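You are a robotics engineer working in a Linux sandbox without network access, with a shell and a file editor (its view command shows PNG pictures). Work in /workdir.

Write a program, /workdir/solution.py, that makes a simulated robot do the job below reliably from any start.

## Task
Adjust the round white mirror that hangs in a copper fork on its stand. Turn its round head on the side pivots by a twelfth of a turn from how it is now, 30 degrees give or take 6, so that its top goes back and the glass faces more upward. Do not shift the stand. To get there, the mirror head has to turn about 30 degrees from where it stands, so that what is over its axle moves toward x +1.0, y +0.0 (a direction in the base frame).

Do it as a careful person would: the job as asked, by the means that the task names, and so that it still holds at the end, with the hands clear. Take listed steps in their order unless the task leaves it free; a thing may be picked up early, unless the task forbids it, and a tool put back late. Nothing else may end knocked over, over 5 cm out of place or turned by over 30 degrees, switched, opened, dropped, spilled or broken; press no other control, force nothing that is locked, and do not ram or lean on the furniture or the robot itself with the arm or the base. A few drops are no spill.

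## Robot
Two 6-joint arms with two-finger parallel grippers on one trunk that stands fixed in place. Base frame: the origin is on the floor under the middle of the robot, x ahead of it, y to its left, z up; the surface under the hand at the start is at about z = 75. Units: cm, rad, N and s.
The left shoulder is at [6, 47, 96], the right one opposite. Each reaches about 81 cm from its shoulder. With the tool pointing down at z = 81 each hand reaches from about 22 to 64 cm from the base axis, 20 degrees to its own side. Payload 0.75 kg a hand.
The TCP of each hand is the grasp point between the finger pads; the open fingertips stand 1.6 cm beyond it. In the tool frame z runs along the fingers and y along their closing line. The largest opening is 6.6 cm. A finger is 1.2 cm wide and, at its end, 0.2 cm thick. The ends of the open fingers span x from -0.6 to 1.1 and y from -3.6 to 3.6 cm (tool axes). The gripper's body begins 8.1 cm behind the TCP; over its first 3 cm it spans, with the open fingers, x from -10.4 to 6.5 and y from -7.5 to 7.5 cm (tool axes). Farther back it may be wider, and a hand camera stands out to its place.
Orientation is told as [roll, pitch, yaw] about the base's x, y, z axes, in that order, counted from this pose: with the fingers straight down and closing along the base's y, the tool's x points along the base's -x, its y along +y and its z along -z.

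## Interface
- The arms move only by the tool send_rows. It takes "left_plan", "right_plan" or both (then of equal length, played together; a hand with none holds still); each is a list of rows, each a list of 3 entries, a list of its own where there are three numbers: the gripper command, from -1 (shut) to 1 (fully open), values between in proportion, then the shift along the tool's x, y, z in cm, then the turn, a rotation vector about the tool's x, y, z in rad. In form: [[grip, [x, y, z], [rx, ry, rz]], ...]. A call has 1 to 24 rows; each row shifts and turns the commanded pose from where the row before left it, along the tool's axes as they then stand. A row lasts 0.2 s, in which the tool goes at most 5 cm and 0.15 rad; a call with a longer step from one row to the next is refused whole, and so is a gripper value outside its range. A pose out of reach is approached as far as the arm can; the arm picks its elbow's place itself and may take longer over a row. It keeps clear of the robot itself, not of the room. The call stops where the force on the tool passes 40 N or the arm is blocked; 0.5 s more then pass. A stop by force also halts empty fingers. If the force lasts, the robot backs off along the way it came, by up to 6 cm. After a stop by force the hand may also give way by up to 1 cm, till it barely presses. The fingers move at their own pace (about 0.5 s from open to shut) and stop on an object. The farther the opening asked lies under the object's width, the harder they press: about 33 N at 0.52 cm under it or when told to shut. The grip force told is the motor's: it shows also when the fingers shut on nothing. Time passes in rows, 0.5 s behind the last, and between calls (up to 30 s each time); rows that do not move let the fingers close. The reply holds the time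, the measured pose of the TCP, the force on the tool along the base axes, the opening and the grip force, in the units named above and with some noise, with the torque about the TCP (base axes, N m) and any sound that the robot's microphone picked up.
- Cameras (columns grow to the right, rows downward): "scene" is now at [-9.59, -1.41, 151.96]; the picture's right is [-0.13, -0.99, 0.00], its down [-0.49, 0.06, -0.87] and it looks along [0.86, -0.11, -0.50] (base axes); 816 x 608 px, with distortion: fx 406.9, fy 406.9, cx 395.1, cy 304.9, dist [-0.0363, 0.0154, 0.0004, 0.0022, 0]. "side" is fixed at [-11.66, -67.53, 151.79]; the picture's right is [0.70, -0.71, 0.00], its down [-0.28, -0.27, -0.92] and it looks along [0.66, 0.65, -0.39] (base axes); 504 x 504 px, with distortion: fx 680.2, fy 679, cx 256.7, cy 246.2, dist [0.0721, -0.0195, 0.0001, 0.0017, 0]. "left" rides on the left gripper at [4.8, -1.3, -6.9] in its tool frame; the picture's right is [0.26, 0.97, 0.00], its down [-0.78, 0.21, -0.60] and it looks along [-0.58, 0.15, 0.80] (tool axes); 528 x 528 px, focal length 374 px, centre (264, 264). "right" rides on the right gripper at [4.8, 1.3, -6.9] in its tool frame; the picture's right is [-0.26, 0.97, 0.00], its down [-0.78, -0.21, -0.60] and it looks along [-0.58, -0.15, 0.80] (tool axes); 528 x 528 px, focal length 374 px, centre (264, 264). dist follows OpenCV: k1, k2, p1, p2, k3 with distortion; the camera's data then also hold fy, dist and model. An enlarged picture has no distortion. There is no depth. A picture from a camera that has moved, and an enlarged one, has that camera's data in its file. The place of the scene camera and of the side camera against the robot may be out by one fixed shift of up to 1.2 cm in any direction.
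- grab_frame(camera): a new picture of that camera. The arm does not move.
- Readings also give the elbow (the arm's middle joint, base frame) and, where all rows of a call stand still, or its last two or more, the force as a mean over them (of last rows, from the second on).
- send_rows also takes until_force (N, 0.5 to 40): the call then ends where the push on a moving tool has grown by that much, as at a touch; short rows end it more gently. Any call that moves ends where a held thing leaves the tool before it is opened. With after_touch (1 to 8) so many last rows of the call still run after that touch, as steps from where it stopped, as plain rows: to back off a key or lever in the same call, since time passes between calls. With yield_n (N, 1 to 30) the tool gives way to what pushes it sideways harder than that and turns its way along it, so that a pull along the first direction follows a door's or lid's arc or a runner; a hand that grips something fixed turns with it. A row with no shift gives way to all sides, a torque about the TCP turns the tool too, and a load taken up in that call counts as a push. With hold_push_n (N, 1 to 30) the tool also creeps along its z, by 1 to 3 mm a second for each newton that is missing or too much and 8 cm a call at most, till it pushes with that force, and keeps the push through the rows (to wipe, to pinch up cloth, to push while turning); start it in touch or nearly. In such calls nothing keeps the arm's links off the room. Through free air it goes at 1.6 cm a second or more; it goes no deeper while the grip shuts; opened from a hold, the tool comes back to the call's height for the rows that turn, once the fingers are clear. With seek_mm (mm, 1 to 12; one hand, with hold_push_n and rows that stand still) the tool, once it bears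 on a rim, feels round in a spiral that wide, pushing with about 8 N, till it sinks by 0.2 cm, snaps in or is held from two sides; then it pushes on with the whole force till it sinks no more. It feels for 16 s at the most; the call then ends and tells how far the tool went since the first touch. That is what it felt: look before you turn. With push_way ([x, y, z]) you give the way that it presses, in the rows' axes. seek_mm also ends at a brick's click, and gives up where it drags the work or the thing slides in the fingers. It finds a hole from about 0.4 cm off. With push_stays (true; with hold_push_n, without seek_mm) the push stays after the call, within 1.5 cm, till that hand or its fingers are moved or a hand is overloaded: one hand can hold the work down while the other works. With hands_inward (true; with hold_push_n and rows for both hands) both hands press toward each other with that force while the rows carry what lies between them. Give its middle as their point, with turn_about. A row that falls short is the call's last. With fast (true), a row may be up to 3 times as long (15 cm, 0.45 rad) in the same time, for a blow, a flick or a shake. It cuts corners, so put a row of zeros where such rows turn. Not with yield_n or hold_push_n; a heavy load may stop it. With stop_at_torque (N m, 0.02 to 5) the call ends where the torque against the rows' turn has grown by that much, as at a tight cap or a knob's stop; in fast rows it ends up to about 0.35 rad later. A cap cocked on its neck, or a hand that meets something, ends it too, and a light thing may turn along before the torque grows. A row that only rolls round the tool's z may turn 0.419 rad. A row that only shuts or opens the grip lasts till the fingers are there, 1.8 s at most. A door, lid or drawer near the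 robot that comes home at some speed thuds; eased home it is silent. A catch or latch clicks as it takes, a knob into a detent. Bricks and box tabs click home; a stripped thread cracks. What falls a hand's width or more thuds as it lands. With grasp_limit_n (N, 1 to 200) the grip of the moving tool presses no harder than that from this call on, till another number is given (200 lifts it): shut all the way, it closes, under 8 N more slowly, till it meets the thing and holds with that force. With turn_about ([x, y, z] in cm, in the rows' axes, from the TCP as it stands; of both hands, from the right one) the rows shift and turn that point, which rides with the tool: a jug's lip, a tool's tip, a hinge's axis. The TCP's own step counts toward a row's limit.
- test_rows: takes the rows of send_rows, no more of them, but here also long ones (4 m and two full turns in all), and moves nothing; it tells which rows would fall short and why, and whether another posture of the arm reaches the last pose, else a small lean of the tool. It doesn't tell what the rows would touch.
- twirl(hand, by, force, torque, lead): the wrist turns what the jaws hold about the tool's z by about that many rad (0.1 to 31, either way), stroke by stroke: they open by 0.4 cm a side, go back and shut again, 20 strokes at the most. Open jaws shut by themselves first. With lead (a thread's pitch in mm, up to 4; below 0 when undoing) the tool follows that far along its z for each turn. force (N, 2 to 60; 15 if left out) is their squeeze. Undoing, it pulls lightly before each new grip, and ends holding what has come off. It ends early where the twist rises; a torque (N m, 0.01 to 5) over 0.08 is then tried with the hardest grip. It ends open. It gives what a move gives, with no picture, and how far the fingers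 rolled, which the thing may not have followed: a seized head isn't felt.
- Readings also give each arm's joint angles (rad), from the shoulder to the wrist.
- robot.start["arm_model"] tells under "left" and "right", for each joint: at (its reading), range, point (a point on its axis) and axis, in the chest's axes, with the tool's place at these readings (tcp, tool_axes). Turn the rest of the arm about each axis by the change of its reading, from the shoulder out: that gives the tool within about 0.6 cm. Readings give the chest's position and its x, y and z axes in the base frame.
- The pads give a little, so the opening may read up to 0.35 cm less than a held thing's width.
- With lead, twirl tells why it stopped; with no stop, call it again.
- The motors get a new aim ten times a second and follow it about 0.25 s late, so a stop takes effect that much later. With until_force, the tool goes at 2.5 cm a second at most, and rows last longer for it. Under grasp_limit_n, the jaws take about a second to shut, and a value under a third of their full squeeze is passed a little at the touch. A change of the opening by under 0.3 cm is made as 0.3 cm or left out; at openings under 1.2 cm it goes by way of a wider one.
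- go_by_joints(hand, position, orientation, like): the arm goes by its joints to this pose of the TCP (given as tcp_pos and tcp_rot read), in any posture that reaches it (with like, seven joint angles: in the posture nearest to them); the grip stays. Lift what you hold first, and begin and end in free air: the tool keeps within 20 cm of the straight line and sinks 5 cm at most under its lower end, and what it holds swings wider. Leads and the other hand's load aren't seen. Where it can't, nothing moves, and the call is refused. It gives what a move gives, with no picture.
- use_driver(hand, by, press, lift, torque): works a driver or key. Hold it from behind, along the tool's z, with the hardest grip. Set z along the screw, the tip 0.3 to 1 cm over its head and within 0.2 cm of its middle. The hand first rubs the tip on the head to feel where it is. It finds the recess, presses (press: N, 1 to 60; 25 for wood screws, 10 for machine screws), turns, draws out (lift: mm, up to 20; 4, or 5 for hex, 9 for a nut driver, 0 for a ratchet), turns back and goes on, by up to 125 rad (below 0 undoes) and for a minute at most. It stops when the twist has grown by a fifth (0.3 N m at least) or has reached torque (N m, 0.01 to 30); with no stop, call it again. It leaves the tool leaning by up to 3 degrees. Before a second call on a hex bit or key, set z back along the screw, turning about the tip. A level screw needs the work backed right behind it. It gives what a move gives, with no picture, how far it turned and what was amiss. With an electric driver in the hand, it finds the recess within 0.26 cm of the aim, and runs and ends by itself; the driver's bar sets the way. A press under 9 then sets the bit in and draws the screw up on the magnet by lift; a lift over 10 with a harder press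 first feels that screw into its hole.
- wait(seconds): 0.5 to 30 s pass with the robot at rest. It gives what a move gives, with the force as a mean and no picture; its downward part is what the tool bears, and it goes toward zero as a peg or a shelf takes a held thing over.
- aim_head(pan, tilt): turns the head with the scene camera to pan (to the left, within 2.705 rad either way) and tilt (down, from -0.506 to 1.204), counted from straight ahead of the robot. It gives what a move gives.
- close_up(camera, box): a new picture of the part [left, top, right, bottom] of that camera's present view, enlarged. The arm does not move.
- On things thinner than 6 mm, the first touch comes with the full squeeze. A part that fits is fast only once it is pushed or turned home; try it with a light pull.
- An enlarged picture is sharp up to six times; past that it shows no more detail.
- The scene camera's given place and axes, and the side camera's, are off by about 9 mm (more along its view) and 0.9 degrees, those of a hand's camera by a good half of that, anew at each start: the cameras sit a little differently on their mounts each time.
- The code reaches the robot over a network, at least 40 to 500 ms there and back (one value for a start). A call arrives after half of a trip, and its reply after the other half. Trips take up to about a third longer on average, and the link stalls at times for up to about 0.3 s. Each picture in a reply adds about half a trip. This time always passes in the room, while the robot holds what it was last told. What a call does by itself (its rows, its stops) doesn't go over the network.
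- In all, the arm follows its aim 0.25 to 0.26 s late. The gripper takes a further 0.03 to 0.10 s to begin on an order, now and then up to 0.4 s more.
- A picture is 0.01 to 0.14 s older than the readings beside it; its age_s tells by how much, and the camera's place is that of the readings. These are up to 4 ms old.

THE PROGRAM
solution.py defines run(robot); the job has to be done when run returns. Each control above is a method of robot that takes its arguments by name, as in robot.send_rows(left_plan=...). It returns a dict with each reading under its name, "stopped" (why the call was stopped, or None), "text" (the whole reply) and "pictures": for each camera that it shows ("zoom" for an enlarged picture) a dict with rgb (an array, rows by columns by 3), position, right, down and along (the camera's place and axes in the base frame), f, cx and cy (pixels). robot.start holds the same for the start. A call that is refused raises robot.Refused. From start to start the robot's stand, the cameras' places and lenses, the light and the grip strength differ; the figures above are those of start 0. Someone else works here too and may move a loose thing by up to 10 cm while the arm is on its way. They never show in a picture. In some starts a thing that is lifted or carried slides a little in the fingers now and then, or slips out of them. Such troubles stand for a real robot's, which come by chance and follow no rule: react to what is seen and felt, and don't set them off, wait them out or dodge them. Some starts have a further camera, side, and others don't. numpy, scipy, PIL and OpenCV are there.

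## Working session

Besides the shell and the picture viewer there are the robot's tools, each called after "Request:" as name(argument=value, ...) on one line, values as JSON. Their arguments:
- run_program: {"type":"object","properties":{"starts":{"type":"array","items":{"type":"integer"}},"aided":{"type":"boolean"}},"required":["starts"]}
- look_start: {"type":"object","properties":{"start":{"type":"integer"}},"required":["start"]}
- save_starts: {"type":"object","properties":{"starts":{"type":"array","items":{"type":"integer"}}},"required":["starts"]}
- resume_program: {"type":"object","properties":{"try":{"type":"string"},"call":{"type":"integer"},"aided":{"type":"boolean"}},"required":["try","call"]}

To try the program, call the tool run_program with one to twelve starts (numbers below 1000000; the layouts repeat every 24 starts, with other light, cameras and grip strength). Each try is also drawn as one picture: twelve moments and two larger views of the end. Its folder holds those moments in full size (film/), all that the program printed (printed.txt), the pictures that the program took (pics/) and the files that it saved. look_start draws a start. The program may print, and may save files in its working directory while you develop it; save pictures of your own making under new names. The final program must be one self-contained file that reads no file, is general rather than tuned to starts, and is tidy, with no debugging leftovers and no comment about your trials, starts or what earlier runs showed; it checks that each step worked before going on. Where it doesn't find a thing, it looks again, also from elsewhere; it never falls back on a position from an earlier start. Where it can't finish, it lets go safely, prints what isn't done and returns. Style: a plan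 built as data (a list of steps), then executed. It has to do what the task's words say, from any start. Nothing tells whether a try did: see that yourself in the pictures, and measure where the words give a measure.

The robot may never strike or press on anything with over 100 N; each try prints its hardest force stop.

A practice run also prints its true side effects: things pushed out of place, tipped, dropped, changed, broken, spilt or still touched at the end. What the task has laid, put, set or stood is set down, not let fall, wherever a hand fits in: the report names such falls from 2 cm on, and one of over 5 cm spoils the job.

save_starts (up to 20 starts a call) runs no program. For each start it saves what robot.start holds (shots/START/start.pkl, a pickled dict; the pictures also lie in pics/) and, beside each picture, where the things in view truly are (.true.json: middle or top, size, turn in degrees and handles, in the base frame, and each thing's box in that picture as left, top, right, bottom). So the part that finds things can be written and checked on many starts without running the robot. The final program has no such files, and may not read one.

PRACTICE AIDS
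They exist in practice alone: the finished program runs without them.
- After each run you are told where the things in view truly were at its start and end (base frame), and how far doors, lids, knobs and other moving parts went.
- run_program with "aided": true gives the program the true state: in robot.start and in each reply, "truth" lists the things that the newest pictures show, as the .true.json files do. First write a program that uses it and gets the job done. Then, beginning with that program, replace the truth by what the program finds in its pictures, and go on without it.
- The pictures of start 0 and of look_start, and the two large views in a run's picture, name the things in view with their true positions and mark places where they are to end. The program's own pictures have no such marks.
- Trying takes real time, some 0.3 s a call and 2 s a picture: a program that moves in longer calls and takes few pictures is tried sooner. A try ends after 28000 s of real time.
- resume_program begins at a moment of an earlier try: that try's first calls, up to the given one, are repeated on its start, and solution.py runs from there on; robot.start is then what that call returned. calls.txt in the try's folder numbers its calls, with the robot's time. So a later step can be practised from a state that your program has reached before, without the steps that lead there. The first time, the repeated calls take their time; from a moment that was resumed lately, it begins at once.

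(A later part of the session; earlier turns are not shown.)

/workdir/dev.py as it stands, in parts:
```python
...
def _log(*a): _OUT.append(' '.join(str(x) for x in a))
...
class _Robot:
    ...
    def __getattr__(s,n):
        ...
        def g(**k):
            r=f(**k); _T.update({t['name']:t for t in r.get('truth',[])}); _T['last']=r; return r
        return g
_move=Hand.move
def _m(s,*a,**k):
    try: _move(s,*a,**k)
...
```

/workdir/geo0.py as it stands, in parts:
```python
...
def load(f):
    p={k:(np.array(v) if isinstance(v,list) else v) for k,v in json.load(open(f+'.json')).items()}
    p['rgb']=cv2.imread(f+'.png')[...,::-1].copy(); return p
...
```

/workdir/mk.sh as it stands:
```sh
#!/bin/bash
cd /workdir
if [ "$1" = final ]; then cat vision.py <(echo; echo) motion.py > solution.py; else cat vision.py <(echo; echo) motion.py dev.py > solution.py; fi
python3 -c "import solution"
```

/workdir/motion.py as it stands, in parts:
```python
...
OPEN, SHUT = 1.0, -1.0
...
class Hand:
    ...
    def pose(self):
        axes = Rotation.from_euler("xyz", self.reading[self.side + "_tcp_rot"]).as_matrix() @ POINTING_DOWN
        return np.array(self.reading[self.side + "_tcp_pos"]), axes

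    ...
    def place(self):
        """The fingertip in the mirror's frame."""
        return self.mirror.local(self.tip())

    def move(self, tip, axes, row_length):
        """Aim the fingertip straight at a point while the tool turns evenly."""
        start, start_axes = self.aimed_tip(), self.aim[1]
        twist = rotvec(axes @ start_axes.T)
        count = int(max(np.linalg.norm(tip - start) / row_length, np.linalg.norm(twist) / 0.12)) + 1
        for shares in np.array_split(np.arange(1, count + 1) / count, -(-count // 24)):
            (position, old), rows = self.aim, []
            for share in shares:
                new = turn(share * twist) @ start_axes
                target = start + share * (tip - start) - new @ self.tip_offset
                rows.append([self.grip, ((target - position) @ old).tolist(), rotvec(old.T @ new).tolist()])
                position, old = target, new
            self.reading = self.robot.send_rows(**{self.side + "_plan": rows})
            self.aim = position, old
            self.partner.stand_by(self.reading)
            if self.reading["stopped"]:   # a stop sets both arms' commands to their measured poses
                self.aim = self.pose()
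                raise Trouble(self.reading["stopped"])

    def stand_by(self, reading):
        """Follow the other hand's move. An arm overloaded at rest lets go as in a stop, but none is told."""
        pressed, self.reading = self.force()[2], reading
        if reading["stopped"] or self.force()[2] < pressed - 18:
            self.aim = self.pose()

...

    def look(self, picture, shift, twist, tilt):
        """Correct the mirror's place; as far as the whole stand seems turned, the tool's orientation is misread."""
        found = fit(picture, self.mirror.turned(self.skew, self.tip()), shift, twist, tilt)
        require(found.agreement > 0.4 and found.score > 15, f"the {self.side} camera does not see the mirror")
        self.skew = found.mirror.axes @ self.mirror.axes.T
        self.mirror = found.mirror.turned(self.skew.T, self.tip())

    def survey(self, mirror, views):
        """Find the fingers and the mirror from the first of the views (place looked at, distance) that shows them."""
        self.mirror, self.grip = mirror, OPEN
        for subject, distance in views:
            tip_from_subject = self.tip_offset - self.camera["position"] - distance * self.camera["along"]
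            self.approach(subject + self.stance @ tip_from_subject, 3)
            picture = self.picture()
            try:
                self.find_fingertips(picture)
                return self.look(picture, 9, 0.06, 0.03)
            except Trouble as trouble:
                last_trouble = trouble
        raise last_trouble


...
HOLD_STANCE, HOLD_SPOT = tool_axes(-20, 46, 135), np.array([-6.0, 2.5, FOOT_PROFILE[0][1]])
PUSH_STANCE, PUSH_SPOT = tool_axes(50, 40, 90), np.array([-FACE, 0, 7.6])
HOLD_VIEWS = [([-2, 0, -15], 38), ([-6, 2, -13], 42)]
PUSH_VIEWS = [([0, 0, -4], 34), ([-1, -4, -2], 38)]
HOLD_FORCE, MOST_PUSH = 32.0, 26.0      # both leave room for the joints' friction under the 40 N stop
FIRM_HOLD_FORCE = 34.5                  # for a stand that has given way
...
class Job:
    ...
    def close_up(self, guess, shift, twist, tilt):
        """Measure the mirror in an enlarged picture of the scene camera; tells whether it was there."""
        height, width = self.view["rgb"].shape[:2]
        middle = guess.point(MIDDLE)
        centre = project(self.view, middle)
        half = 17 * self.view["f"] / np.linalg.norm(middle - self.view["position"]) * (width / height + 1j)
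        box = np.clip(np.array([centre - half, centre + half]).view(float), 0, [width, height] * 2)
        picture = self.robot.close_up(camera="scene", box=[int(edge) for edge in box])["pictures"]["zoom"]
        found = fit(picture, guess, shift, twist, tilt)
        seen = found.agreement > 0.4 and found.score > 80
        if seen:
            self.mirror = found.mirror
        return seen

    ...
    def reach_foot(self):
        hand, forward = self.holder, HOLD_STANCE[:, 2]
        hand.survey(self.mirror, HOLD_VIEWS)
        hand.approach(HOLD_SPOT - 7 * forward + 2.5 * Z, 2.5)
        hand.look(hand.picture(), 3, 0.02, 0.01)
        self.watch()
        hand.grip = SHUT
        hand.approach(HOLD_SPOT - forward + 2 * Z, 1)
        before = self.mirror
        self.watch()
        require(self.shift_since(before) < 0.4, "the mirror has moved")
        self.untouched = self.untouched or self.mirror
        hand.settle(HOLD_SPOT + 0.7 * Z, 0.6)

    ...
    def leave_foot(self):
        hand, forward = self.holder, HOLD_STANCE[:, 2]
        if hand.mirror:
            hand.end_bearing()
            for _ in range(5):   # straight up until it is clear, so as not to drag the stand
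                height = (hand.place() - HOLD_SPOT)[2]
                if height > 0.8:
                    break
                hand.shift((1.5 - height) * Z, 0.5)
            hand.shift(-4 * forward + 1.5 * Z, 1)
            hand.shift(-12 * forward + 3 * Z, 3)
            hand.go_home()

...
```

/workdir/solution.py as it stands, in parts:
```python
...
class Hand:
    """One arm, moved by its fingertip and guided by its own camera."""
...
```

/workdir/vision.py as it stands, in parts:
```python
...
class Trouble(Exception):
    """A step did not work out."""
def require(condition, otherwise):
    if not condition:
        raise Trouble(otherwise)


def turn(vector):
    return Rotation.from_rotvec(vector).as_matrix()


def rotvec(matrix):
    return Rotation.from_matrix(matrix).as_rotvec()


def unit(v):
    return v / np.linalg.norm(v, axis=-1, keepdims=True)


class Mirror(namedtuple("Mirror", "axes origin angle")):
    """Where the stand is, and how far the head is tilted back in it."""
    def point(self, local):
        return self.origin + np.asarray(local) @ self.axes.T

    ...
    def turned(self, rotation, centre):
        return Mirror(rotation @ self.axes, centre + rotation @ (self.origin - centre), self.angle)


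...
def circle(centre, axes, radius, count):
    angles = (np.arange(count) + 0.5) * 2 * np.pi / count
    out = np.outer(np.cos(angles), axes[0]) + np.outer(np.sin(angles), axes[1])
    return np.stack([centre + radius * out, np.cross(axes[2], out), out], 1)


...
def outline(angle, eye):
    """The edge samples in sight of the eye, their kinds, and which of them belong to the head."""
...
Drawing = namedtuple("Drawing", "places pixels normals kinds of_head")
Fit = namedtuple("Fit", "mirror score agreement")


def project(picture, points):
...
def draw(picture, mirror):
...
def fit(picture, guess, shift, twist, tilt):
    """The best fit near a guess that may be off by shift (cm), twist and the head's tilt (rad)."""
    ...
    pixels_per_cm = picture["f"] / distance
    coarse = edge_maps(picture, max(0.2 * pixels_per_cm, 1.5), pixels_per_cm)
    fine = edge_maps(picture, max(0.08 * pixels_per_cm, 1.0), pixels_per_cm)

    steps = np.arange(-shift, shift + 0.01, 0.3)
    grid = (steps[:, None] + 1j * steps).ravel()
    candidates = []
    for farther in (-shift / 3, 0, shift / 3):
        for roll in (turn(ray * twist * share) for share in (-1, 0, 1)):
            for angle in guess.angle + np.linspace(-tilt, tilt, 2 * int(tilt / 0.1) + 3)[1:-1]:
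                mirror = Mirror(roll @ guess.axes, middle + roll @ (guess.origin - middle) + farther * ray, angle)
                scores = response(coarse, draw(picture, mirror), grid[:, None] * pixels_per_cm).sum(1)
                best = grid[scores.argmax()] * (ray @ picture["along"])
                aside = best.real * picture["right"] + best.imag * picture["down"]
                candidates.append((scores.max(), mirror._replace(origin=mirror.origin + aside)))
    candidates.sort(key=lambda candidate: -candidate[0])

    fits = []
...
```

```bash
cd /workdir && nproc && cp vision.py vision_v1.py && python3 - <<'E'
s=open('vision.py').read()
a='''        for roll in (turn(ray * twist * share) for share in (-1, 0, 1)):
'''
b='''        for roll in turn(np.outer(np.linspace(-twist, twist, 2 * int(twist / 0.065) + 3), ray)):
'''
assert a in s
open('vision.py','w').write(s.replace(a,b))
E
cat > t13.py <<'E'
import os; os.environ['OMP_NUM_THREADS']=os.environ['OPENBLAS_NUM_THREADS']='1'
import glob,pickle,numpy as np,cv2,time
cv2.setNumThreads(1)
from geo0 import load
import vision as V
from multiprocessing import Pool
np.set_printoptions(precision=1,suppress=True,linewidth=200)
def one(d):
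    st=int(d.split('start')[1])
    piv=np.array([51.2,-5,96]) if st%24 in(0,3,6) else np.array([46.2,-10,96]) if st%24 in(1,4,7,9,11) else np.array([46.2,-5,96])
    z=load(sorted(glob.glob(d+'/pics/*_zoom.png'))[0][:-4])
    g=V.fit(z,V.Mirror(np.eye(3),piv*1.0,0.0),5,0.06,0.1).mirror
    out={'d':d,'g':g}
    for side in('left','right'):
        fs=sorted(glob.glob(d+f'/pics/*_{side}.png'))
        p=load(fs[1][:-4]); t=time.time()
        a=V.fit(p,g,9,0.06,0.03); t1=time.time(); b=V.fit(p,g,9,0.16,0.03)
        out[side]=(fs[1][:-4],a,b,t1-t,time.time()-t1)
    return out
if __name__=='__main__':
    ds=[d for d in sorted(glob.glob('runs/0*_start*')) if int(d[5:8]) in (15,16,19,20,28)]
    R=Pool().map(one,ds); pickle.dump(R,open('R13.pkl','wb'))
    for side in('left','right'):
        print(side,'time',np.mean([r[side][3:] for r in R],0))
        A=np.array([[r[side][1].agreement,r[side][2].agreement,r[side][1].score,r[side][2].score] for r in R]); print(' min',A.min(0).round(2).tolist(),np.sort(A[:,1])[:6].round(2).tolist())
        sk=np.array([np.degrees(V.rotvec(r[side][2].mirror.axes@r['g'].axes.T)) for r in R]); print(' skew std',sk.std(0),'max',np.sort(np.linalg.norm(sk,axis=1))[-5:])
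        for r in R:
            _,a,b,*_=r[side]
            dd=np.linalg.norm(a.mirror.point([-6,2.5,-19.5] if side=='left' else [-1,0,7.6])-b.mirror.point([-6,2.5,-19.5] if side=='left' else [-1,0,7.6]))
            if dd>0.3 or abs(a.score-b.score)>10: print('  ',r['d'],'%.0f %.2f | %.0f %.2f  d %.2f'%(a.score,a.agreement,b.score,b.agreement,dd),np.degrees(V.rotvec(b.mirror.axes@r['g'].axes.T)))
E
time python3 t13.py
```

```text
2
left time [0.6 1. ]
 min [0.28, 0.35, 65.08, 82.64] [0.35, 0.51, 0.55, 0.55, 0.55, 0.56]
 skew std [2.9 2.7 3. ] max [7.7 8.1 8.5 8.6 9.2]
   runs/019_start50 65 0.28 | 83 0.35  d 0.71 [ 5.4 -2.1  4.5]
   runs/028_start2402 93 0.45 | 134 0.59  d 1.03 [ 3.3 -6.8 -5.3]
right time [0.7 1.1]
 min [0.64, 0.64, 190.04, 190.15] [0.64, 0.65, 0.66, 0.66, 0.66, 0.66]
 skew std [1.9 2.2 1.8] max [5.3 5.4 5.9 6.  6.3]
real	1m58.751s
user	3m26.466s
sys	0m25.911s
```

```bash
cd /workdir && cat > t14.py <<'E'
import pickle,glob,numpy as np,cv2,sys
from geo0 import load
import vision as V
np.set_printoptions(precision=1,suppress=True)
R=pickle.load(open('R13.pkl','rb'))
def show(p,m):
    im=cv2.resize(p['rgb'][...,::-1].copy(),None,fx=1,fy=1); im=(255*(im/255.)**.7).astype(np.uint8)
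    for z in V.draw(p,m).pixels: cv2.circle(im,(int(z.real),int(z.imag)),1,(0,255,0),-1)
    return im
ims=[]
r=[r for r in R if r['d'].endswith('019_start50')][0]
for f in sorted(glob.glob(r['d']+'/pics/*_left.png'))[1:3]:
    p=load(f[:-4]); b=V.fit(p,r['g'],9,0.16,0.03); print(f,b.score,b.agreement,np.degrees(V.rotvec(b.mirror.axes@r['g'].axes.T)),b.mirror.origin-r['g'].origin); ims.append(show(p,b.mirror))
r=sorted(R,key=lambda r:r['left'][2].agreement)[1]; print(r['d']); ims.append(show(load(r['left'][0]),r['left'][2].mirror))
cv2.imwrite('/tmp/a.png',np.hstack(ims))
E
python3 t14.py; cat runs/019_start50/printed.txt; ls runs/019_start50/pics | grep left.png
```

```text
runs/019_start50/pics/006_left.png 82.64014407769338 0.35017010202412446 [ 5.4 -2.1  4.5] [-3.8 -2.5  1.9]
runs/019_start50/pics/008_left.png 125.9763476672482 0.5477232507271661 [ 3.6 -5.4 -3.3] [-4.5 -2.   1.5]
runs/019_start52
Done: the head has turned back by 30.5 degrees, and the stand is 0.2 cm from where it was.
000_left.png
006_left.png
008_left.png
011_left.png
```

View /tmp/a.png

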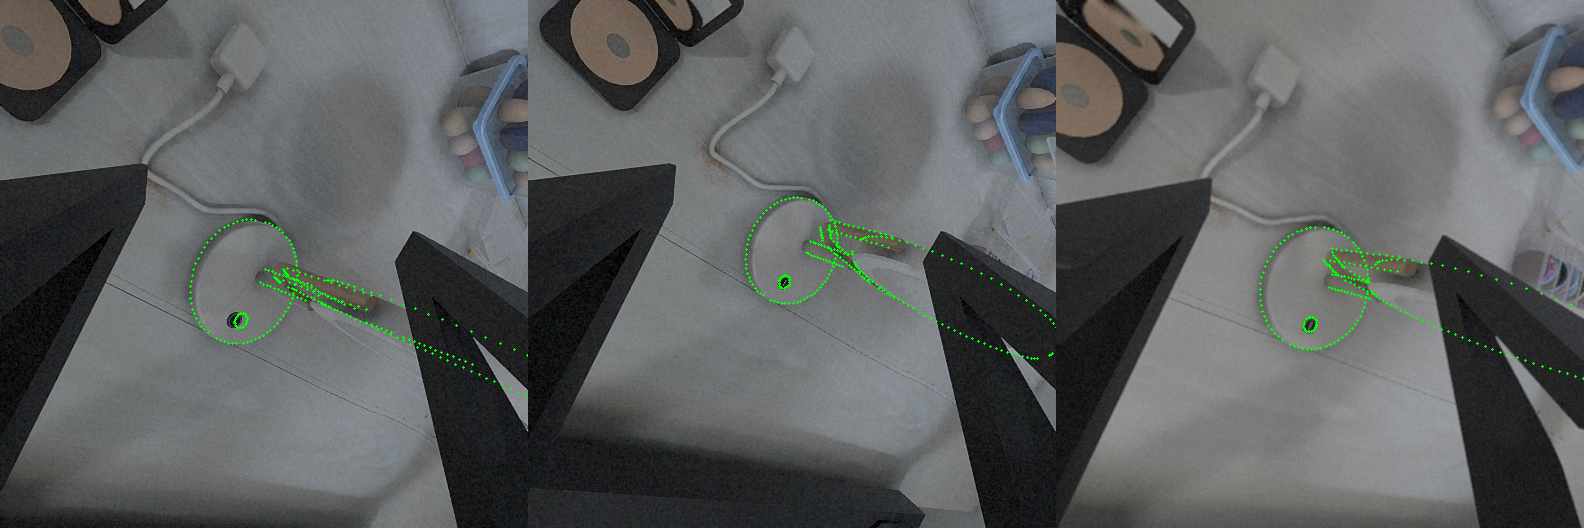

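```bash
cd /workdir && python3 - <<'E'
s=open('motion.py').read()
def rep(a,b):
    global s
    assert s.count(a)==1,a
    s=s.replace(a,b)
rep('''            if self.reading["stopped"]:   # a stop sets both arms' commands to their measured poses
                self.aim = self.pose()
                raise Trouble(self.reading["stopped"])
''','''            if self.reading["stopped"] or "out of reach" in self.reading["text"]:
                self.aim = self.pose()
                raise Trouble(self.reading["stopped"] or f"the {self.side} arm does not reach there")
''')
rep('''        """Follow the other hand's move. An arm overloaded at rest lets go as in a stop, but none is told."""
''','''        """Follow the other hand's move. A stop there relaxes this arm too; so does, untold, its own overload."""
''')
rep('''    def look(self, picture, shift, twist, tilt):
''','''    def look(self, picture, shift, twist, tilt, least_agreement=LEAST_AGREEMENT):
''')
rep('''        require(found.agreement > 0.4 and found.score > 15, f"the {self.side} camera does not see the mirror")
''','''        require(found.agreement > least_agreement and found.score > 15,
                f"the {self.side} camera does not see the mirror")
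''')
rep('''        """Find the fingers and the mirror from the first of the views (place looked at, distance) that shows them."""
        self.mirror, self.grip = mirror, OPEN
        for subject, distance in views:
''','''        """Find the fingers and the mirror from the first of the views that shows them well enough."""
        self.mirror, self.grip = mirror, OPEN
        for subject, distance, least_agreement in views:
''')
rep('''self.look(picture, 9, 0.06, 0.03)''','''self.look(picture, 9, 0.16, 0.03, least_agreement)''')
rep('''HOLD_VIEWS = [([-2, 0, -15], 38), ([-6, 2, -13], 42)]
PUSH_VIEWS = [([0, 0, -4], 34), ([-1, -4, -2], 38)]
''','''# A view is the place looked at, the camera's distance from it and the agreement asked of the outline.
HOLD_VIEWS = [([-7, 0, -15], 38, GOOD_AGREEMENT), ([-10, 2, -13], 42, LEAST_AGREEMENT)]
PUSH_VIEWS = [([0, 0, -4], 34, GOOD_AGREEMENT), ([-1, -4, -2], 38, LEAST_AGREEMENT)]
''')
rep('''seen = found.agreement > 0.4 and''','''seen = found.agreement > LEAST_AGREEMENT and''')
rep('''HOLD_SPOT - 7 * forward + 2.5 * Z''','''HOLD_SPOT - 5.5 * forward + 3.8 * Z''')
rep('''            for _ in range(5):   # straight up until it is clear, so as not to drag the stand
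                height = (hand.place() - HOLD_SPOT)[2]
''','''            resting = hand.place()
            for _ in range(5):   # straight up until it is clear, so as not to drag the stand
                height = (hand.place() - resting)[2]
''')
open('motion.py','w').write(s)
s=open('vision.py').read()
rep('''Fit = namedtuple("Fit", "mirror score agreement")
''','''Fit = namedtuple("Fit", "mirror score agreement")
LEAST_AGREEMENT, GOOD_AGREEMENT = 0.4, 0.52   # of the mean response of the samples in sight
''')
open('vision.py','w').write(s)
s=open('dev.py').read()
rep('''_T['last']=r; return r''','''_T['last']=r
            for name in r:
                if 'reach' in name or 'short' in name: _log('  SHORT',name,r[name])
            return r''')
open('dev.py','w').write(s)
E
./mk.sh
```

```text
(no output)
```

Request:
run_program(starts=[2402,50,52,3001,3002,3003,3004,3005,3006,3007,3008,3009], aided=true)

```text
start 2402: the program ran to its end; ended at 81 s after 57 calls; force stops 0; side effects: none; picture: runs/031_start2402/film.png
truly, at the start (base frame, cm): mirror head middle [46.2, -5.0, 96.0], turned to 0.0 degrees (shut 0.0, open 50.0); lid middle [50.0, 68.5, 87.7], turned -78.0 degrees; lid middle [55.5, 46.5, 79.8], turned -70.0 degrees; rinsing dish middle [47.5, 58.0, 77.3], turned -90.0 degrees
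truly, at the end (base frame, cm): mirror head middle [46.3, -5.0, 96.0], turned to 29.8 degrees (shut 0.0, open 50.0); lid middle [50.0, 68.5, 87.7], turned -78.0 degrees; lid middle [55.5, 46.5, 79.8], turned -70.0 degrees; rinsing dish middle [47.5, 58.0, 77.3], turned -90.0 degrees
truly, parts that move: mirror head turns from 0 (shut) to 50 (open) degrees: 0 at the start, 0 to 29.8 on the way, 29.8 at the end; powder compact lid turns from 0 (shut) to 125 (open) degrees: 110 at the start, 110 to 110 on the way, 110 at the end; mirror light button slides from 0 (shut) to 2 (open) mm: -0 at the start, -0 to -0 on the way, -0 at the end; locking flap turns from 0 (shut) to 100 (open) degrees: -0 at the start, -0 to -0 on the way, -0 at the end
Done: the head has turned back by 30.6 degrees, and the stand is 0.1 cm from where it was.

start 50: the program ran to its end; ended at 86 s after 56 calls; force stops 0; side effects: none; picture: runs/031_start50/film.png
truly, at the start (base frame, cm): mirror head middle [46.2, -5.0, 96.0], turned to 0.0 degrees (shut 0.0, open 50.0); lid middle [50.0, 68.5, 87.7], turned -78.0 degrees; lid middle [55.5, 46.5, 79.8], turned -70.0 degrees; rinsing dish middle [47.5, 58.0, 77.3], turned -90.0 degrees
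truly, at the end (base frame, cm): mirror head middle [46.3, -5.1, 96.0], turned to 29.4 degrees (shut 0.0, open 50.0); lid middle [50.0, 68.5, 87.7], turned -78.0 degrees; lid middle [55.5, 46.5, 79.8], turned -70.0 degrees; rinsing dish middle [47.5, 58.0, 77.3], turned -90.0 degrees
truly, parts that move: mirror head turns from 0 (shut) to 50 (open) degrees: 0 at the start, 0 to 29.4 on the way, 29.4 at the end; powder compact lid turns from 0 (shut) to 125 (open) degrees: 110 at the start, 110 to 110 on the way, 110 at the end; mirror light button slides from 0 (shut) to 2 (open) mm: -0 at the start, -0 to -0 on the way, -0 at the end; locking flap turns from 0 (shut) to 100 (open) degrees: -0 at the start, -0 to -0 on the way, -0 at the end
Done: the head has turned back by 30.2 degrees, and the stand is 0.2 cm from where it was.

start 52: the program ran to its end; ended at 79 s after 56 calls; force stops 0; side effects: none; picture: runs/031_start52/film.png
truly, at the start (base frame, cm): mirror head middle [46.2, -10.0, 96.0], turned to 0.0 degrees (shut 0.0, open 50.0); lid middle [50.0, 63.5, 87.7], turned -78.0 degrees; rinsing dish middle [47.5, 53.0, 77.3], turned -90.0 degrees; micellar water bottle middle [50.0, 63.5, 81.6], turned -78.0 degrees; lid middle [55.5, 41.5, 79.8], turned -70.0 degrees
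truly, at the end (base frame, cm): mirror head middle [46.4, -10.2, 96.0], turned to 28.9 degrees (shut 0.0, open 50.0); lid middle [50.0, 63.5, 87.7], turned -78.0 degrees; rinsing dish middle [47.5, 53.0, 77.3], turned -90.0 degrees; micellar water bottle middle [50.0, 63.5, 81.6], turned -78.0 degrees; lid middle [55.5, 41.5, 79.8], turned -70.0 degrees
truly, parts that move: mirror head turns from 0 (shut) to 50 (open) degrees: 0 at the start, 0 to 28.9 on the way, 28.9 at the end; powder compact lid turns from 0 (shut) to 125 (open) degrees: 110 at the start, 110 to 110 on the way, 110 at the end; mirror light button slides from 0 (shut) to 2 (open) mm: -0 at the start, -0 to -0 on the way, -0 at the end; locking flap turns from 0 (shut) to 100 (open) degrees: -0 at the start, -0 to -0 on the way, -0 at the end
Done: the head has turned back by 29.7 degrees, and the stand is 0.2 cm from where it was.

start 3001: the program ran to its end; ended at 85 s after 56 calls; force stops 0; side effects: none; picture: runs/031_start3001/film.png
truly, at the start (base frame, cm): mirror head middle [46.2, -10.0, 96.0], turned to 0.0 degrees (shut 0.0, open 50.0); lid middle [50.0, 63.5, 87.7], turned -78.0 degrees; rinsing dish middle [47.5, 53.0, 77.3], turned -90.0 degrees; micellar water bottle middle [50.0, 63.5, 81.6], turned -78.0 degrees; lid middle [55.5, 41.5, 79.8], turned -70.0 degrees
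truly, at the end (base frame, cm): mirror head middle [46.3, -10.1, 96.0], turned to 30.1 degrees (shut 0.0, open 50.0); lid middle [50.0, 63.5, 87.7], turned -78.0 degrees; rinsing dish middle [47.5, 53.0, 77.3], turned -90.0 degrees; micellar water bottle middle [50.0, 63.5, 81.6], turned -78.0 degrees; lid middle [55.5, 41.5, 79.8], turned -70.0 degrees
truly, parts that move: mirror head turns from 0 (shut) to 50 (open) degrees: 0 at the start, 0 to 30.1 on the way, 30.1 at the end; mirror light button slides from 0 (shut) to 2 (open) mm: -0 at the start, -0 to -0 on the way, -0 at the end; powder compact lid turns from 0 (shut) to 125 (open) degrees: 110 at the start, 110 to 110 on the way, 110 at the end; locking flap turns from 0 (shut) to 100 (open) degrees: -0 at the start, -0 to -0 on the way, -0 at the end
Done: the head has turned back by 30.8 degrees, and the stand is 0.1 cm from where it was.

start 3002: the program ran to its end; ended at 83 s after 56 calls; force stops 0; side effects: none; picture: runs/031_start3002/film.png
truly, at the start (base frame, cm): mirror head middle [46.2, -5.0, 96.0], turned to 0.0 degrees (shut 0.0, open 50.0); lid middle [55.5, 46.5, 79.8], turned -70.0 degrees; rinsing dish middle [47.5, 58.0, 77.3], turned -90.0 degrees
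truly, at the end (base frame, cm): mirror head middle [46.4, -5.1, 96.0], turned to 29.5 degrees (shut 0.0, open 50.0); lid middle [50.0, 68.5, 87.7], turned -78.0 degrees; lid middle [55.5, 46.5, 79.8], turned -70.0 degrees; rinsing dish middle [47.5, 58.0, 77.3], turned -90.0 degrees
truly, parts that move: mirror head turns from 0 (shut) to 50 (open) degrees: 0 at the start, 0 to 29.5 on the way, 29.5 at the end; powder compact lid turns from 0 (shut) to 125 (open) degrees: 110 at the start, 110 to 110 on the way, 110 at the end; mirror light button slides from 0 (shut) to 2 (open) mm: -0 at the start, -0 to -0 on the way, -0 at the end; locking flap turns from 0 (shut) to 100 (open) degrees: -0 at the start, -0 to -0 on the way, -0 at the end
Done: the head has turned back by 30.1 degrees, and the stand is 0.1 cm from where it was.

start 3003: the program ran to its end; ended at 80 s after 54 calls; force stops 0; side effects: none; picture: runs/031_start3003/film.png
truly, at the start (base frame, cm): mirror head middle [51.2, -5.0, 96.0], turned to 0.0 degrees (shut 0.0, open 50.0); lid middle [55.0, 68.5, 87.7], turned -78.0 degrees
truly, at the end (base frame, cm): mirror head middle [51.2, -5.0, 96.0], turned to 30.7 degrees (shut 0.0, open 50.0); lid middle [55.0, 68.5, 87.7], turned -78.0 degrees
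truly, parts that move: mirror head turns from 0 (shut) to 50 (open) degrees: 0 at the start, 0 to 30.7 on the way, 30.7 at the end; powder compact lid turns from 0 (shut) to 125 (open) degrees: 110 at the start, 110 to 110 on the way, 110 at the end; mirror light button slides from 0 (shut) to 2 (open) mm: -0 at the start, -0 to -0 on the way, -0 at the end; locking flap turns from 0 (shut) to 100 (open) degrees: -0 at the start, -0 to -0 on the way, -0 at the end
Done: the head has turned back by 31.3 degrees, and the stand is 0.0 cm from where it was.

start 3004: the program ran to its end; ended at 82 s after 58 calls; force stops 0; side effects: none; picture: runs/031_start3004/film.png
truly, at the start (base frame, cm): mirror head middle [46.2, -10.0, 96.0], turned to 0.0 degrees (shut 0.0, open 50.0); lid middle [50.0, 63.5, 87.7], turned -78.0 degrees; rinsing dish middle [47.5, 53.0, 77.3], turned -90.0 degrees; micellar water bottle middle [50.0, 63.5, 81.6], turned -78.0 degrees; lid middle [55.5, 41.5, 79.8], turned -70.0 degrees
truly, at the end (base frame, cm): mirror head middle [46.2, -10.0, 96.0], turned to 30.5 degrees (shut 0.0, open 50.0); lid middle [50.0, 63.5, 87.7], turned -78.0 degrees; rinsing dish middle [47.5, 53.0, 77.3], turned -90.0 degrees; micellar water bottle middle [50.0, 63.5, 81.6], turned -78.0 degrees; lid middle [55.5, 41.5, 79.8], turned -70.0 degrees
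truly, parts that move: mirror head turns from 0 (shut) to 50 (open) degrees: 0 at the start, 0 to 30.5 on the way, 30.5 at the end; powder compact lid turns from 0 (shut) to 125 (open) degrees: 110 at the start, 110 to 110 on the way, 110 at the end; mirror light button slides from 0 (shut) to 2 (open) mm: -0 at the start, -0 to -0 on the way, -0 at the end; locking flap turns from 0 (shut) to 100 (open) degrees: -0 at the start, -0 to -0 on the way, -0 at the end
Done: the head has turned back by 31.2 degrees, and the stand is 0.1 cm from where it was.

start 3005: the program ran to its end; ended at 78 s after 57 calls; force stops 0; side effects: none; picture: runs/031_start3005/film.png
truly, at the start (base frame, cm): mirror head middle [46.2, -5.0, 96.0], turned to 0.0 degrees (shut 0.0, open 50.0); lid middle [50.0, 68.5, 87.7], turned -78.0 degrees; lid middle [55.5, 46.5, 79.8], turned -70.0 degrees; rinsing dish middle [47.5, 58.0, 77.3], turned -90.0 degrees
truly, at the end (base frame, cm): mirror head middle [46.5, -5.2, 96.0], turned to 30.0 degrees (shut 0.0, open 50.0); lid middle [50.0, 68.5, 87.7], turned -78.0 degrees; lid middle [55.5, 46.5, 79.8], turned -70.0 degrees; rinsing dish middle [47.5, 58.0, 77.3], turned -90.0 degrees
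truly, parts that move: mirror head turns from 0 (shut) to 50 (open) degrees: 0 at the start, 0 to 30 on the way, 30 at the end; powder compact lid turns from 0 (shut) to 125 (open) degrees: 110 at the start, 110 to 110 on the way, 110 at the end; mirror light button slides from 0 (shut) to 2 (open) mm: -0 at the start, -0 to -0 on the way, -0 at the end; locking flap turns from 0 (shut) to 100 (open) degrees: -0 at the start, -0 to -0 on the way, -0 at the end
Done: the head has turned back by 30.7 degrees, and the stand is 0.4 cm from where it was.

start 3006: the program ran to its end; ended at 80 s after 56 calls; force stops 0; side effects: none; picture: runs/031_start3006/film.png
truly, at the start (base frame, cm): mirror head middle [51.2, -5.0, 96.0], turned to 0.0 degrees (shut 0.0, open 50.0); lid middle [55.0, 68.5, 87.7], turned -78.0 degrees
truly, at the end (base frame, cm): mirror head middle [51.2, -5.0, 96.0], turned to 31.6 degrees (shut 0.0, open 50.0); lid middle [55.0, 68.5, 87.7], turned -78.0 degrees
truly, parts that move: mirror head turns from 0 (shut) to 50 (open) degrees: 0 at the start, 0 to 31.6 on the way, 31.6 at the end; powder compact lid turns from 0 (shut) to 125 (open) degrees: 110 at the start, 110 to 110 on the way, 110 at the end; mirror light button slides from 0 (shut) to 2 (open) mm: -0 at the start, -0 to -0 on the way, -0 at the end; locking flap turns from 0 (shut) to 100 (open) degrees: -0 at the start, -0 to -0 on the way, -0 at the end
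Done: the head has turned back by 32.2 degrees, and the stand is 0.0 cm from where it was.

start 3007: the program ran to its end; ended at 88 s after 56 calls; force stops 0; side effects: none; picture: runs/031_start3007/film.png
truly, at the start (base frame, cm): mirror head middle [46.2, -10.0, 96.0], turned to 0.0 degrees (shut 0.0, open 50.0); lid middle [50.0, 63.5, 87.7], turned -78.0 degrees; rinsing dish middle [47.5, 53.0, 77.3], turned -90.0 degrees; micellar water bottle middle [50.0, 63.5, 81.6], turned -78.0 degrees; lid middle [55.5, 41.5, 79.8], turned -70.0 degrees
truly, at the end (base frame, cm): mirror head middle [46.2, -10.0, 96.0], turned to 30.5 degrees (shut 0.0, open 50.0); lid middle [50.0, 63.5, 87.7], turned -78.0 degrees; rinsing dish middle [47.5, 53.0, 77.3], turned -90.0 degrees; micellar water bottle middle [50.0, 63.5, 81.6], turned -78.0 degrees; lid middle [55.5, 41.5, 79.8], turned -70.0 degrees
truly, parts that move: mirror head turns from 0 (shut) to 50 (open) degrees: 0 at the start, 0 to 30.5 on the way, 30.5 at the end; powder compact lid turns from 0 (shut) to 125 (open) degrees: 110 at the start, 110 to 110 on the way, 110 at the end; mirror light button slides from 0 (shut) to 2 (open) mm: -0 at the start, -0 to -0 on the way, -0 at the end; locking flap turns from 0 (shut) to 100 (open) degrees: -0 at the start, -0 to -0 on the way, -0 at the end
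Done: the head has turned back by 31.2 degrees, and the stand is 0.1 cm from where it was.

start 3008: the program ran to its end; ended at 91 s after 55 calls; force stops 0; side effects: none; picture: runs/031_start3008/film.png
truly, at the start (base frame, cm): mirror head middle [46.2, -5.0, 96.0], turned to 0.0 degrees (shut 0.0, open 50.0); lid middle [50.0, 68.5, 87.7], turned -78.0 degrees; lid middle [55.5, 46.5, 79.8], turned -70.0 degrees; rinsing dish middle [47.5, 58.0, 77.3], turned -90.0 degrees
truly, at the end (base frame, cm): mirror head middle [46.3, -5.0, 96.0], turned to 29.2 degrees (shut 0.0, open 50.0); lid middle [50.0, 68.5, 87.7], turned -78.0 degrees; lid middle [55.5, 46.5, 79.8], turned -70.0 degrees; rinsing dish middle [47.5, 58.0, 77.3], turned -90.0 degrees
truly, parts that move: mirror head turns from 0 (shut) to 50 (open) degrees: 0 at the start, 0 to 29.2 on the way, 29.2 at the end; powder compact lid turns from 0 (shut) to 125 (open) degrees: 110 at the start, 110 to 110 on the way, 110 at the end; mirror light button slides from 0 (shut) to 2 (open) mm: -0 at the start, -0 to -0 on the way, -0 at the end; locking flap turns from 0 (shut) to 100 (open) degrees: -0 at the start, -0 to -0 on the way, -0 at the end
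Done: the head has turned back by 29.9 degrees, and the stand is 0.1 cm from where it was.

start 3009: the program ran to its end; ended at 90 s after 56 calls; force stops 0; side effects: none; picture: runs/031_start3009/film.png
truly, at the start (base frame, cm): mirror head middle [46.2, -10.0, 96.0], turned to 0.0 degrees (shut 0.0, open 50.0); lid middle [50.0, 63.5, 87.7], turned -78.0 degrees; rinsing dish middle [47.5, 53.0, 77.3], turned -90.0 degrees; micellar water bottle middle [50.0, 63.5, 81.6], turned -78.0 degrees; lid middle [55.5, 41.5, 79.8], turned -70.0 degrees
truly, at the end (base frame, cm): mirror head middle [46.3, -10.0, 96.0], turned to 29.4 degrees (shut 0.0, open 50.0); lid middle [50.0, 63.5, 87.7], turned -78.0 degrees; rinsing dish middle [47.5, 53.0, 77.3], turned -90.0 degrees; micellar water bottle middle [50.0, 63.5, 81.6], turned -78.0 degrees; lid middle [55.5, 41.5, 79.8], turned -70.0 degrees
truly, parts that move: mirror head turns from 0 (shut) to 50 (open) degrees: 0 at the start, 0 to 29.4 on the way, 29.4 at the end; powder compact lid turns from 0 (shut) to 125 (open) degrees: 110 at the start, 110 to 110 on the way, 110 at the end; mirror light button slides from 0 (shut) to 2 (open) mm: -0 at the start, -0 to -0 on the way, -0 at the end; locking flap turns from 0 (shut) to 100 (open) degrees: -0 at the start, -0 to -0 on the way, -0 at the end
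Done: the head has turned back by 30.2 degrees, and the stand is 0.1 cm from where it was.
```

```bash
cd /workdir && grep -c SHORT runs/031*/log.txt | grep -v ":0"; python3 t12.py 31 31; for d in runs/031*; do grep -h "LOOK left" $d/log.txt | sed -E 's/  LOOK left //; s/ang [^ ]* //; s/off.*//' | paste -s; done | cut -c1-150
cat > t15.py <<'E'
import os; os.environ['OMP_NUM_THREADS']=os.environ['OPENBLAS_NUM_THREADS']='1'
import glob,numpy as np,cv2
cv2.setNumThreads(1)
from geo0 import load
import vision as V
from multiprocessing import Pool
np.set_printoptions(precision=1,suppress=True,linewidth=200)
def one(d):
    st=int(d.split('start')[1]); rng=np.random.default_rng(st)
    piv=np.array([51.2,-5,96]) if st%24 in(0,3,6) else np.array([46.2,-10,96]) if st%24 in(1,4,7,9,11) else np.array([46.2,-5,96])
    z=load(sorted(glob.glob(d+'/pics/*_zoom.png'))[0][:-4])
    g=V.fit(z,V.Mirror(np.eye(3),piv*1.0,0.0),5,0.06,0.1).mirror
    p=load(sorted(glob.glob(d+'/pics/*_left.png'))[1][:-4])
    ref=V.fit(p,g,9,0.16,0.03); out=[]
    for k in range(12):
        ax=V.unit(V.unit(np.array([.5,-.6,-.6]))*rng.choice([-1,1])+0.35*rng.normal(size=3)); ang=np.radians(rng.uniform(5,12))
        m=ref.mirror.turned(V.turn(ax*ang),p['position']-10*p['along']); m=m._replace(origin=m.origin+1.6*rng.normal(size=3))
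        b=V.fit(p,m,9,0.16,0.03); e=np.linalg.norm(b.mirror.point([-6,2.5,-19.5])-ref.mirror.point([-6,2.5,-19.5]))
        out.append((np.degrees(ang),np.linalg.norm(m.point(V.MIDDLE)-ref.mirror.point(V.MIDDLE)),e,np.degrees(np.linalg.norm(V.rotvec(b.mirror.axes@ref.mirror.axes.T))),b.agreement))
    return out
if __name__=='__main__':
    R=np.concatenate(Pool().map(one,sorted(glob.glob('runs/031_start*'))))
    bad=(R[:,2]>0.6)|(R[:,3]>2); print(len(R),'bad',bad.sum(),'accepted though bad',(bad&(R[:,4]>.52)).sum(),'good but rejected',(~bad&(R[:,4]<=.52)).sum())
    np.set_printoptions(precision=2); print(R[bad])
E
python3 t15.py
```

```text
031_start2402    free 17 held lat 16 Fz [30. 30. 32.] then 31.0..32 |F| 32.4 push 16.7 |Fr| 26 dx 0.1
031_start3001    free 18 held lat 17 Fz [28. 30. 32.] then 32.0..34 |F| 36.2 push 14.1 |Fr| 24 dx 0.1
031_start3002    free 17 held lat 14 Fz [27. 30. 31.] then 30.5..32 |F| 33.8 push 16.6 |Fr| 25 dx 0.1
031_start3003    free 17 held lat 15 Fz [25. 30. 32.] then 32.0..32 |F| 33.4 push 10.8 |Fr| 26 dx 0.0
031_start3004    free 19 held lat 13 Fz [27. 29. 31.] then 32.0..33 |F| 33.0 push 18.6 |Fr| 26 dx 0.0
031_start3005    free 16 held lat 17 Fz [30. 29. 33.] then 32.0..33 |F| 35.6 push 12.3 |Fr| 22 dx 0.1
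031_start3006    free 20 held lat 9 Fz [27. 30. 32.] then 32.0..32 |F| 32.1 push 12.2 |Fr| 27 dx 0.0
031_start3007    free 20 held lat 10 Fz [28. 29. 32.] then 31.0..33 |F| 33.7 push 15.9 |Fr| 25 dx 0.0
031_start3008    free 16 held lat 14 Fz [24. 25. 32.] then 31.0..33 |F| 33.1 push 17.8 |Fr| 28 dx 0.1
031_start3009    free 22 held lat 20 Fz [28. 29. 31.] then 31.0..33 |F| 36.7 push 17.1 |Fr| 25 dx 0.1
031_start50      free 17 held lat 13 Fz [28. 30. 33.] then 31.0..32 |F| 33.0 push 15.7 |Fr| 26 dx 0.1
031_start52      free 19 held lat 16 Fz [27. 30. 31.] then 31.0..33 |F| 34.1 push 16.6 |Fr| 26 dx 0.1
187 0.66 tip [-12.38  19.86   3.8 ] skew [ 2.6 -6.6 -5.7] 	106 0.67 tip [ -8.22   4.79 -12.35] skew [ 2.  -5.8 -6.1] 
219 0.64 tip [-8.96 14.75  8.18] skew [-1.4  6.4  4.5] 	73 0.65 tip [-10.06   3.17 -12.41] skew [-1.   6.   4.7] 
181 0.66 tip [-9.43 20.17  5.88] skew [ 4.1 -5.3 -5.7] 	102 0.66 tip [ -7.81   4.54 -11.97] skew [ 3.5 -4.5 -6.3] 
224 0.70 tip [-11.3   18.33   7.  ] skew [ 3.6 -2.6 -3.1] 	88 0.65 tip [ -8.95   4.4  -12.27] skew [ 3.3 -2.7 -3.3] 
149 0.59 tip [-8.92 21.    6.48] skew [-4.8  0.9  1.4] 	74 0.63 tip [ -8.71   4.24 -12.61] skew [-4.9  1.1  1.3] 
179 0.63 tip [-8.37 16.41  4.78] skew [-3.6  3.9  5.6] 	71 0.64 tip [-10.04   3.69 -12.45] skew [-3.2  3.1  5.5] 
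154 0.66 tip [-10.67  19.55   4.92] skew [ 0.1 -2.6 -1.3] 	88 0.65 tip [ -8.87   4.   -12.12] skew [-0.2 -2.3 -1.4] 
164 0.60 tip [-10.24  18.64   6.3 ] skew [ 0.2 -2.4 -3.2] 	79 0.65 tip [ -8.65   4.16 -12.58] skew [ 0.  -2.2 -3.3] 
179 0.66 tip [-10.27  18.27   4.49] skew [ 2.4 -2.9 -2.1] 	91 0.67 tip [ -8.86   4.56 -12.46] skew [ 1.8 -3.2 -2.3] 
144 0.60 tip [-9.1  20.08  6.17] skew [-2.3  0.9  1.4] 	76 0.65 tip [ -8.7    4.15 -12.98] skew [-2.4  0.6  1.3] 
150 0.58 tip [-6.67 20.34  3.98] skew [ 3.3 -5.1 -4.4] 	93 0.64 tip [ -8.41   5.06 -12.4 ] skew [ 2.1 -4.2 -4.7] 
147 0.56 tip [-7.24 17.91  5.16] skew [-3.9  1.2  1.9] 	94 0.66 tip [ -8.92   3.8  -12.31] skew [-4.1  1.6  1.7] 
144 bad 3 accepted though bad 1 good but rejected 1
[[11.92 10.22 10.19 10.81  0.12]
 [11.98 12.03  7.6  12.23  0.23]
 [ 7.1   6.    0.81  1.49  0.57]]
```

```bash
cd /workdir && cat > exp_short.py <<'E'


# fault injection: first views are rejected; the first approach runs into the keep-out zone
HOLD_VIEWS[0] = (*HOLD_VIEWS[0][:2], 0.99); PUSH_VIEWS[0] = (*PUSH_VIEWS[0][:2], 0.99)
_N = [0]
_ap = Hand.approach
def _a(s, place, row):
    if s.side == 'left' and row == 2.5 and not _N[0]:
        _N[0] = 1
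        place = place + np.array([-9.0, 0, -4])
    _ap(s, place, row)
Hand.approach = _a
E
./mk.sh && cat exp_short.py >> solution.py
```

```text
(no output)
```

Request:
run_program(starts=[2402,50,3001], aided=true)

```text
start 2402: the program ran to its end; ended at 111 s after 71 calls; force stops 0; side effects: none; picture: runs/032_start2402/film.png
truly, at the start (base frame, cm): mirror head middle [46.2, -5.0, 96.0], turned to 0.0 degrees (shut 0.0, open 50.0); lid middle [50.0, 68.5, 87.7], turned -78.0 degrees; lid middle [55.5, 46.5, 79.8], turned -70.0 degrees; rinsing dish middle [47.5, 58.0, 77.3], turned -90.0 degrees
truly, at the end (base frame, cm): mirror head middle [46.3, -5.1, 96.0], turned to 30.9 degrees (shut 0.0, open 50.0); lid middle [50.0, 68.5, 87.7], turned -78.0 degrees; lid middle [55.5, 46.5, 79.8], turned -70.0 degrees; rinsing dish middle [47.5, 58.0, 77.3], turned -90.0 degrees
truly, parts that move: mirror head turns from 0 (shut) to 50 (open) degrees: 0 at the start, 0 to 30.9 on the way, 30.9 at the end; powder compact lid turns from 0 (shut) to 125 (open) degrees: 110 at the start, 110 to 110 on the way, 110 at the end; mirror light button slides from 0 (shut) to 2 (open) mm: -0 at the start, -0 to -0 on the way, -0 at the end; locking flap turns from 0 (shut) to 100 (open) degrees: -0 at the start, -0 to -0 on the way, -0 at the end
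Could not bring the left fingertip over the foot: the left arm does not reach there.
Done: the head has turned back by 31.6 degrees, and the stand is 0.1 cm from where it was.

start 50: the program ran to its end; ended at 118 s after 71 calls; force stops 0; side effects: none; picture: runs/032_start50/film.png
truly, at the start (base frame, cm): mirror head middle [46.2, -5.0, 96.0], turned to 0.0 degrees (shut 0.0, open 50.0); lid middle [50.0, 68.5, 87.7], turned -78.0 degrees; lid middle [55.5, 46.5, 79.8], turned -70.0 degrees; rinsing dish middle [47.5, 58.0, 77.3], turned -90.0 degrees
truly, at the end (base frame, cm): mirror head middle [46.2, -5.0, 96.0], turned to 30.2 degrees (shut 0.0, open 50.0); lid middle [50.0, 68.5, 87.7], turned -78.0 degrees; lid middle [55.5, 46.5, 79.8], turned -70.0 degrees; rinsing dish middle [47.5, 58.0, 77.3], turned -90.0 degrees
truly, parts that move: mirror head turns from 0 (shut) to 50 (open) degrees: 0 at the start, 0 to 30.2 on the way, 30.2 at the end; powder compact lid turns from 0 (shut) to 125 (open) degrees: 110 at the start, 110 to 110 on the way, 110 at the end; mirror light button slides from 0 (shut) to 2 (open) mm: -0 at the start, -0 to -0 on the way, -0 at the end; locking flap turns from 0 (shut) to 100 (open) degrees: -0 at the start, -0 to -0 on the way, -0 at the end
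Could not bring the left fingertip over the foot: the left arm does not reach there.
Done: the head has turned back by 30.8 degrees, and the stand is 0.0 cm from where it was.

start 3001: the program ran to its end; ended at 119 s after 72 calls; force stops 0; side effects: none; picture: runs/032_start3001/film.png
truly, at the start (base frame, cm): mirror head middle [46.2, -10.0, 96.0], turned to 0.0 degrees (shut 0.0, open 50.0); lid middle [50.0, 63.5, 87.7], turned -78.0 degrees; rinsing dish middle [47.5, 53.0, 77.3], turned -90.0 degrees; micellar water bottle middle [50.0, 63.5, 81.6], turned -78.0 degrees; lid middle [55.5, 41.5, 79.8], turned -70.0 degrees
truly, at the end (base frame, cm): mirror head middle [46.2, -10.0, 96.0], turned to 30.9 degrees (shut 0.0, open 50.0); lid middle [50.0, 63.5, 87.7], turned -78.0 degrees; rinsing dish middle [47.5, 53.0, 77.3], turned -90.0 degrees; micellar water bottle middle [50.0, 63.5, 81.6], turned -78.0 degrees; lid middle [55.5, 41.5, 79.8], turned -70.0 degrees
truly, parts that move: mirror head turns from 0 (shut) to 50 (open) degrees: 0 at the start, 0 to 30.9 on the way, 30.9 at the end; mirror light button slides from 0 (shut) to 2 (open) mm: -0 at the start, -0 to -0 on the way, -0 at the end; powder compact lid turns from 0 (shut) to 125 (open) degrees: 110 at the start, 110 to 110 on the way, 110 at the end; locking flap turns from 0 (shut) to 100 (open) degrees: -0 at the start, -0 to -0 on the way, -0 at the end
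Could not bring the left fingertip over the foot: the left arm does not reach there.
Done: the head has turned back by 31.7 degrees, and the stand is 0.1 cm from where it was.
```

```bash
cd /workdir && ./mk.sh final && cp solution.py solution_final_v2.py && wc -l solution.py && awk 'length>120{print FILENAME": "FNR": "length}' solution.py; grep -nE "open\(|truth|pickle|_log|import " solution.py; python3 -m pyflakes solution.py 2>&1 | head -5; diff solution_final_v1.py solution.py | grep '^>' | cut -c1-130; ls runs | sed 's/.*start//' | sort -nu | tr '\n' ' '
```

```text
660 solution.py
7:from collections import namedtuple
9:import cv2
10:import numpy as np
11:from scipy.optimize import least_squares
12:from scipy.spatial.transform import Rotation
python3.13: No module named pyflakes
> LEAST_AGREEMENT, GOOD_AGREEMENT = 0.4, 0.52   # of the mean response of the samples in sight
>         for roll in turn(np.outer(np.linspace(-twist, twist, 2 * int(twist / 0.065) + 3), ray)):
>             self.partner.stand_by(self.reading)
>             if self.reading["stopped"] or "out of reach" in self.reading["text"]:
>                 self.aim = self.pose()
>                 raise Trouble(self.reading["stopped"] or f"the {self.side} arm does not reach there")
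> 
>     def stand_by(self, reading):
>         """Follow the other hand's move. A stop there relaxes this arm too; so does, untold, its own overload."""
>         pressed, self.reading = self.force()[2], reading
>         if reading["stopped"] or self.force()[2] < pressed - 18:
>             self.aim = self.pose()
>         self.aim, self.mirror = self.pose(), None   # the next attempt starts from the measured pose
>     def look(self, picture, shift, twist, tilt, least_agreement=LEAST_AGREEMENT):
>         require(found.agreement > least_agreement and found.score > 15,
>                 f"the {self.side} camera does not see the mirror")
>         """Find the fingers and the mirror from the first of the views that shows them well enough."""
>         for subject, distance, least_agreement in views:
>                 return self.look(picture, 9, 0.16, 0.03, least_agreement)
> # A view is the place looked at, the camera's distance from it and the agreement asked of the outline.
> HOLD_VIEWS = [([-7, 0, -15], 38, GOOD_AGREEMENT), ([-10, 2, -13], 42, LEAST_AGREEMENT)]
> PUSH_VIEWS = [([0, 0, -4], 34, GOOD_AGREEMENT), ([-1, -4, -2], 38, LEAST_AGREEMENT)]
> HOLD_FORCE, MOST_PUSH = 32.0, 26.0      # both leave room for the joints' friction under the 40 N stop
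> FIRM_HOLD_FORCE = 34.5                  # for a stand that has given way
>         self.hold_force = HOLD_FORCE
>         seen = found.agreement > LEAST_AGREEMENT and found.score > 80
>         hand.approach(HOLD_SPOT - 5.5 * forward + 3.8 * Z, 2.5)
>         """Touch down, then build up the force in ever smaller steps."""
>         while hand.force()[2] < self.hold_force - 1:
>             press += np.clip(0.45 * (self.hold_force - hand.force()[2]), 0.7, 7)
>             require(press < self.hold_force + 5, "the fingertip meets no resistance")
>             require(self.holder.force()[2] > self.hold_force / 2, "the left hand has let go of the foot")
>             if self.shift_since(held) > 0.8 * STAND_PLAY:
>                 self.hold_force = FIRM_HOLD_FORCE
>                 raise Trouble("the stand gives way")
>             resting = hand.place()
>                 height = (hand.place() - resting)[2]
0 1 2 3 4 5 6 7 8 9 10 11 12 13 14 15 16 17 18 19 20 21 22 23 24 25 26 27 28 29 30 31 48 49 50 51 52 53 54 55 56 57 58 59 1203 2400 2401 2402 2403 2404 2406 3001 3002 3003 3004 3005 3006 3007 3008 3009 4567 9840 23451 77777 120006 250013 333339 480004 612345 800019 987654 
```

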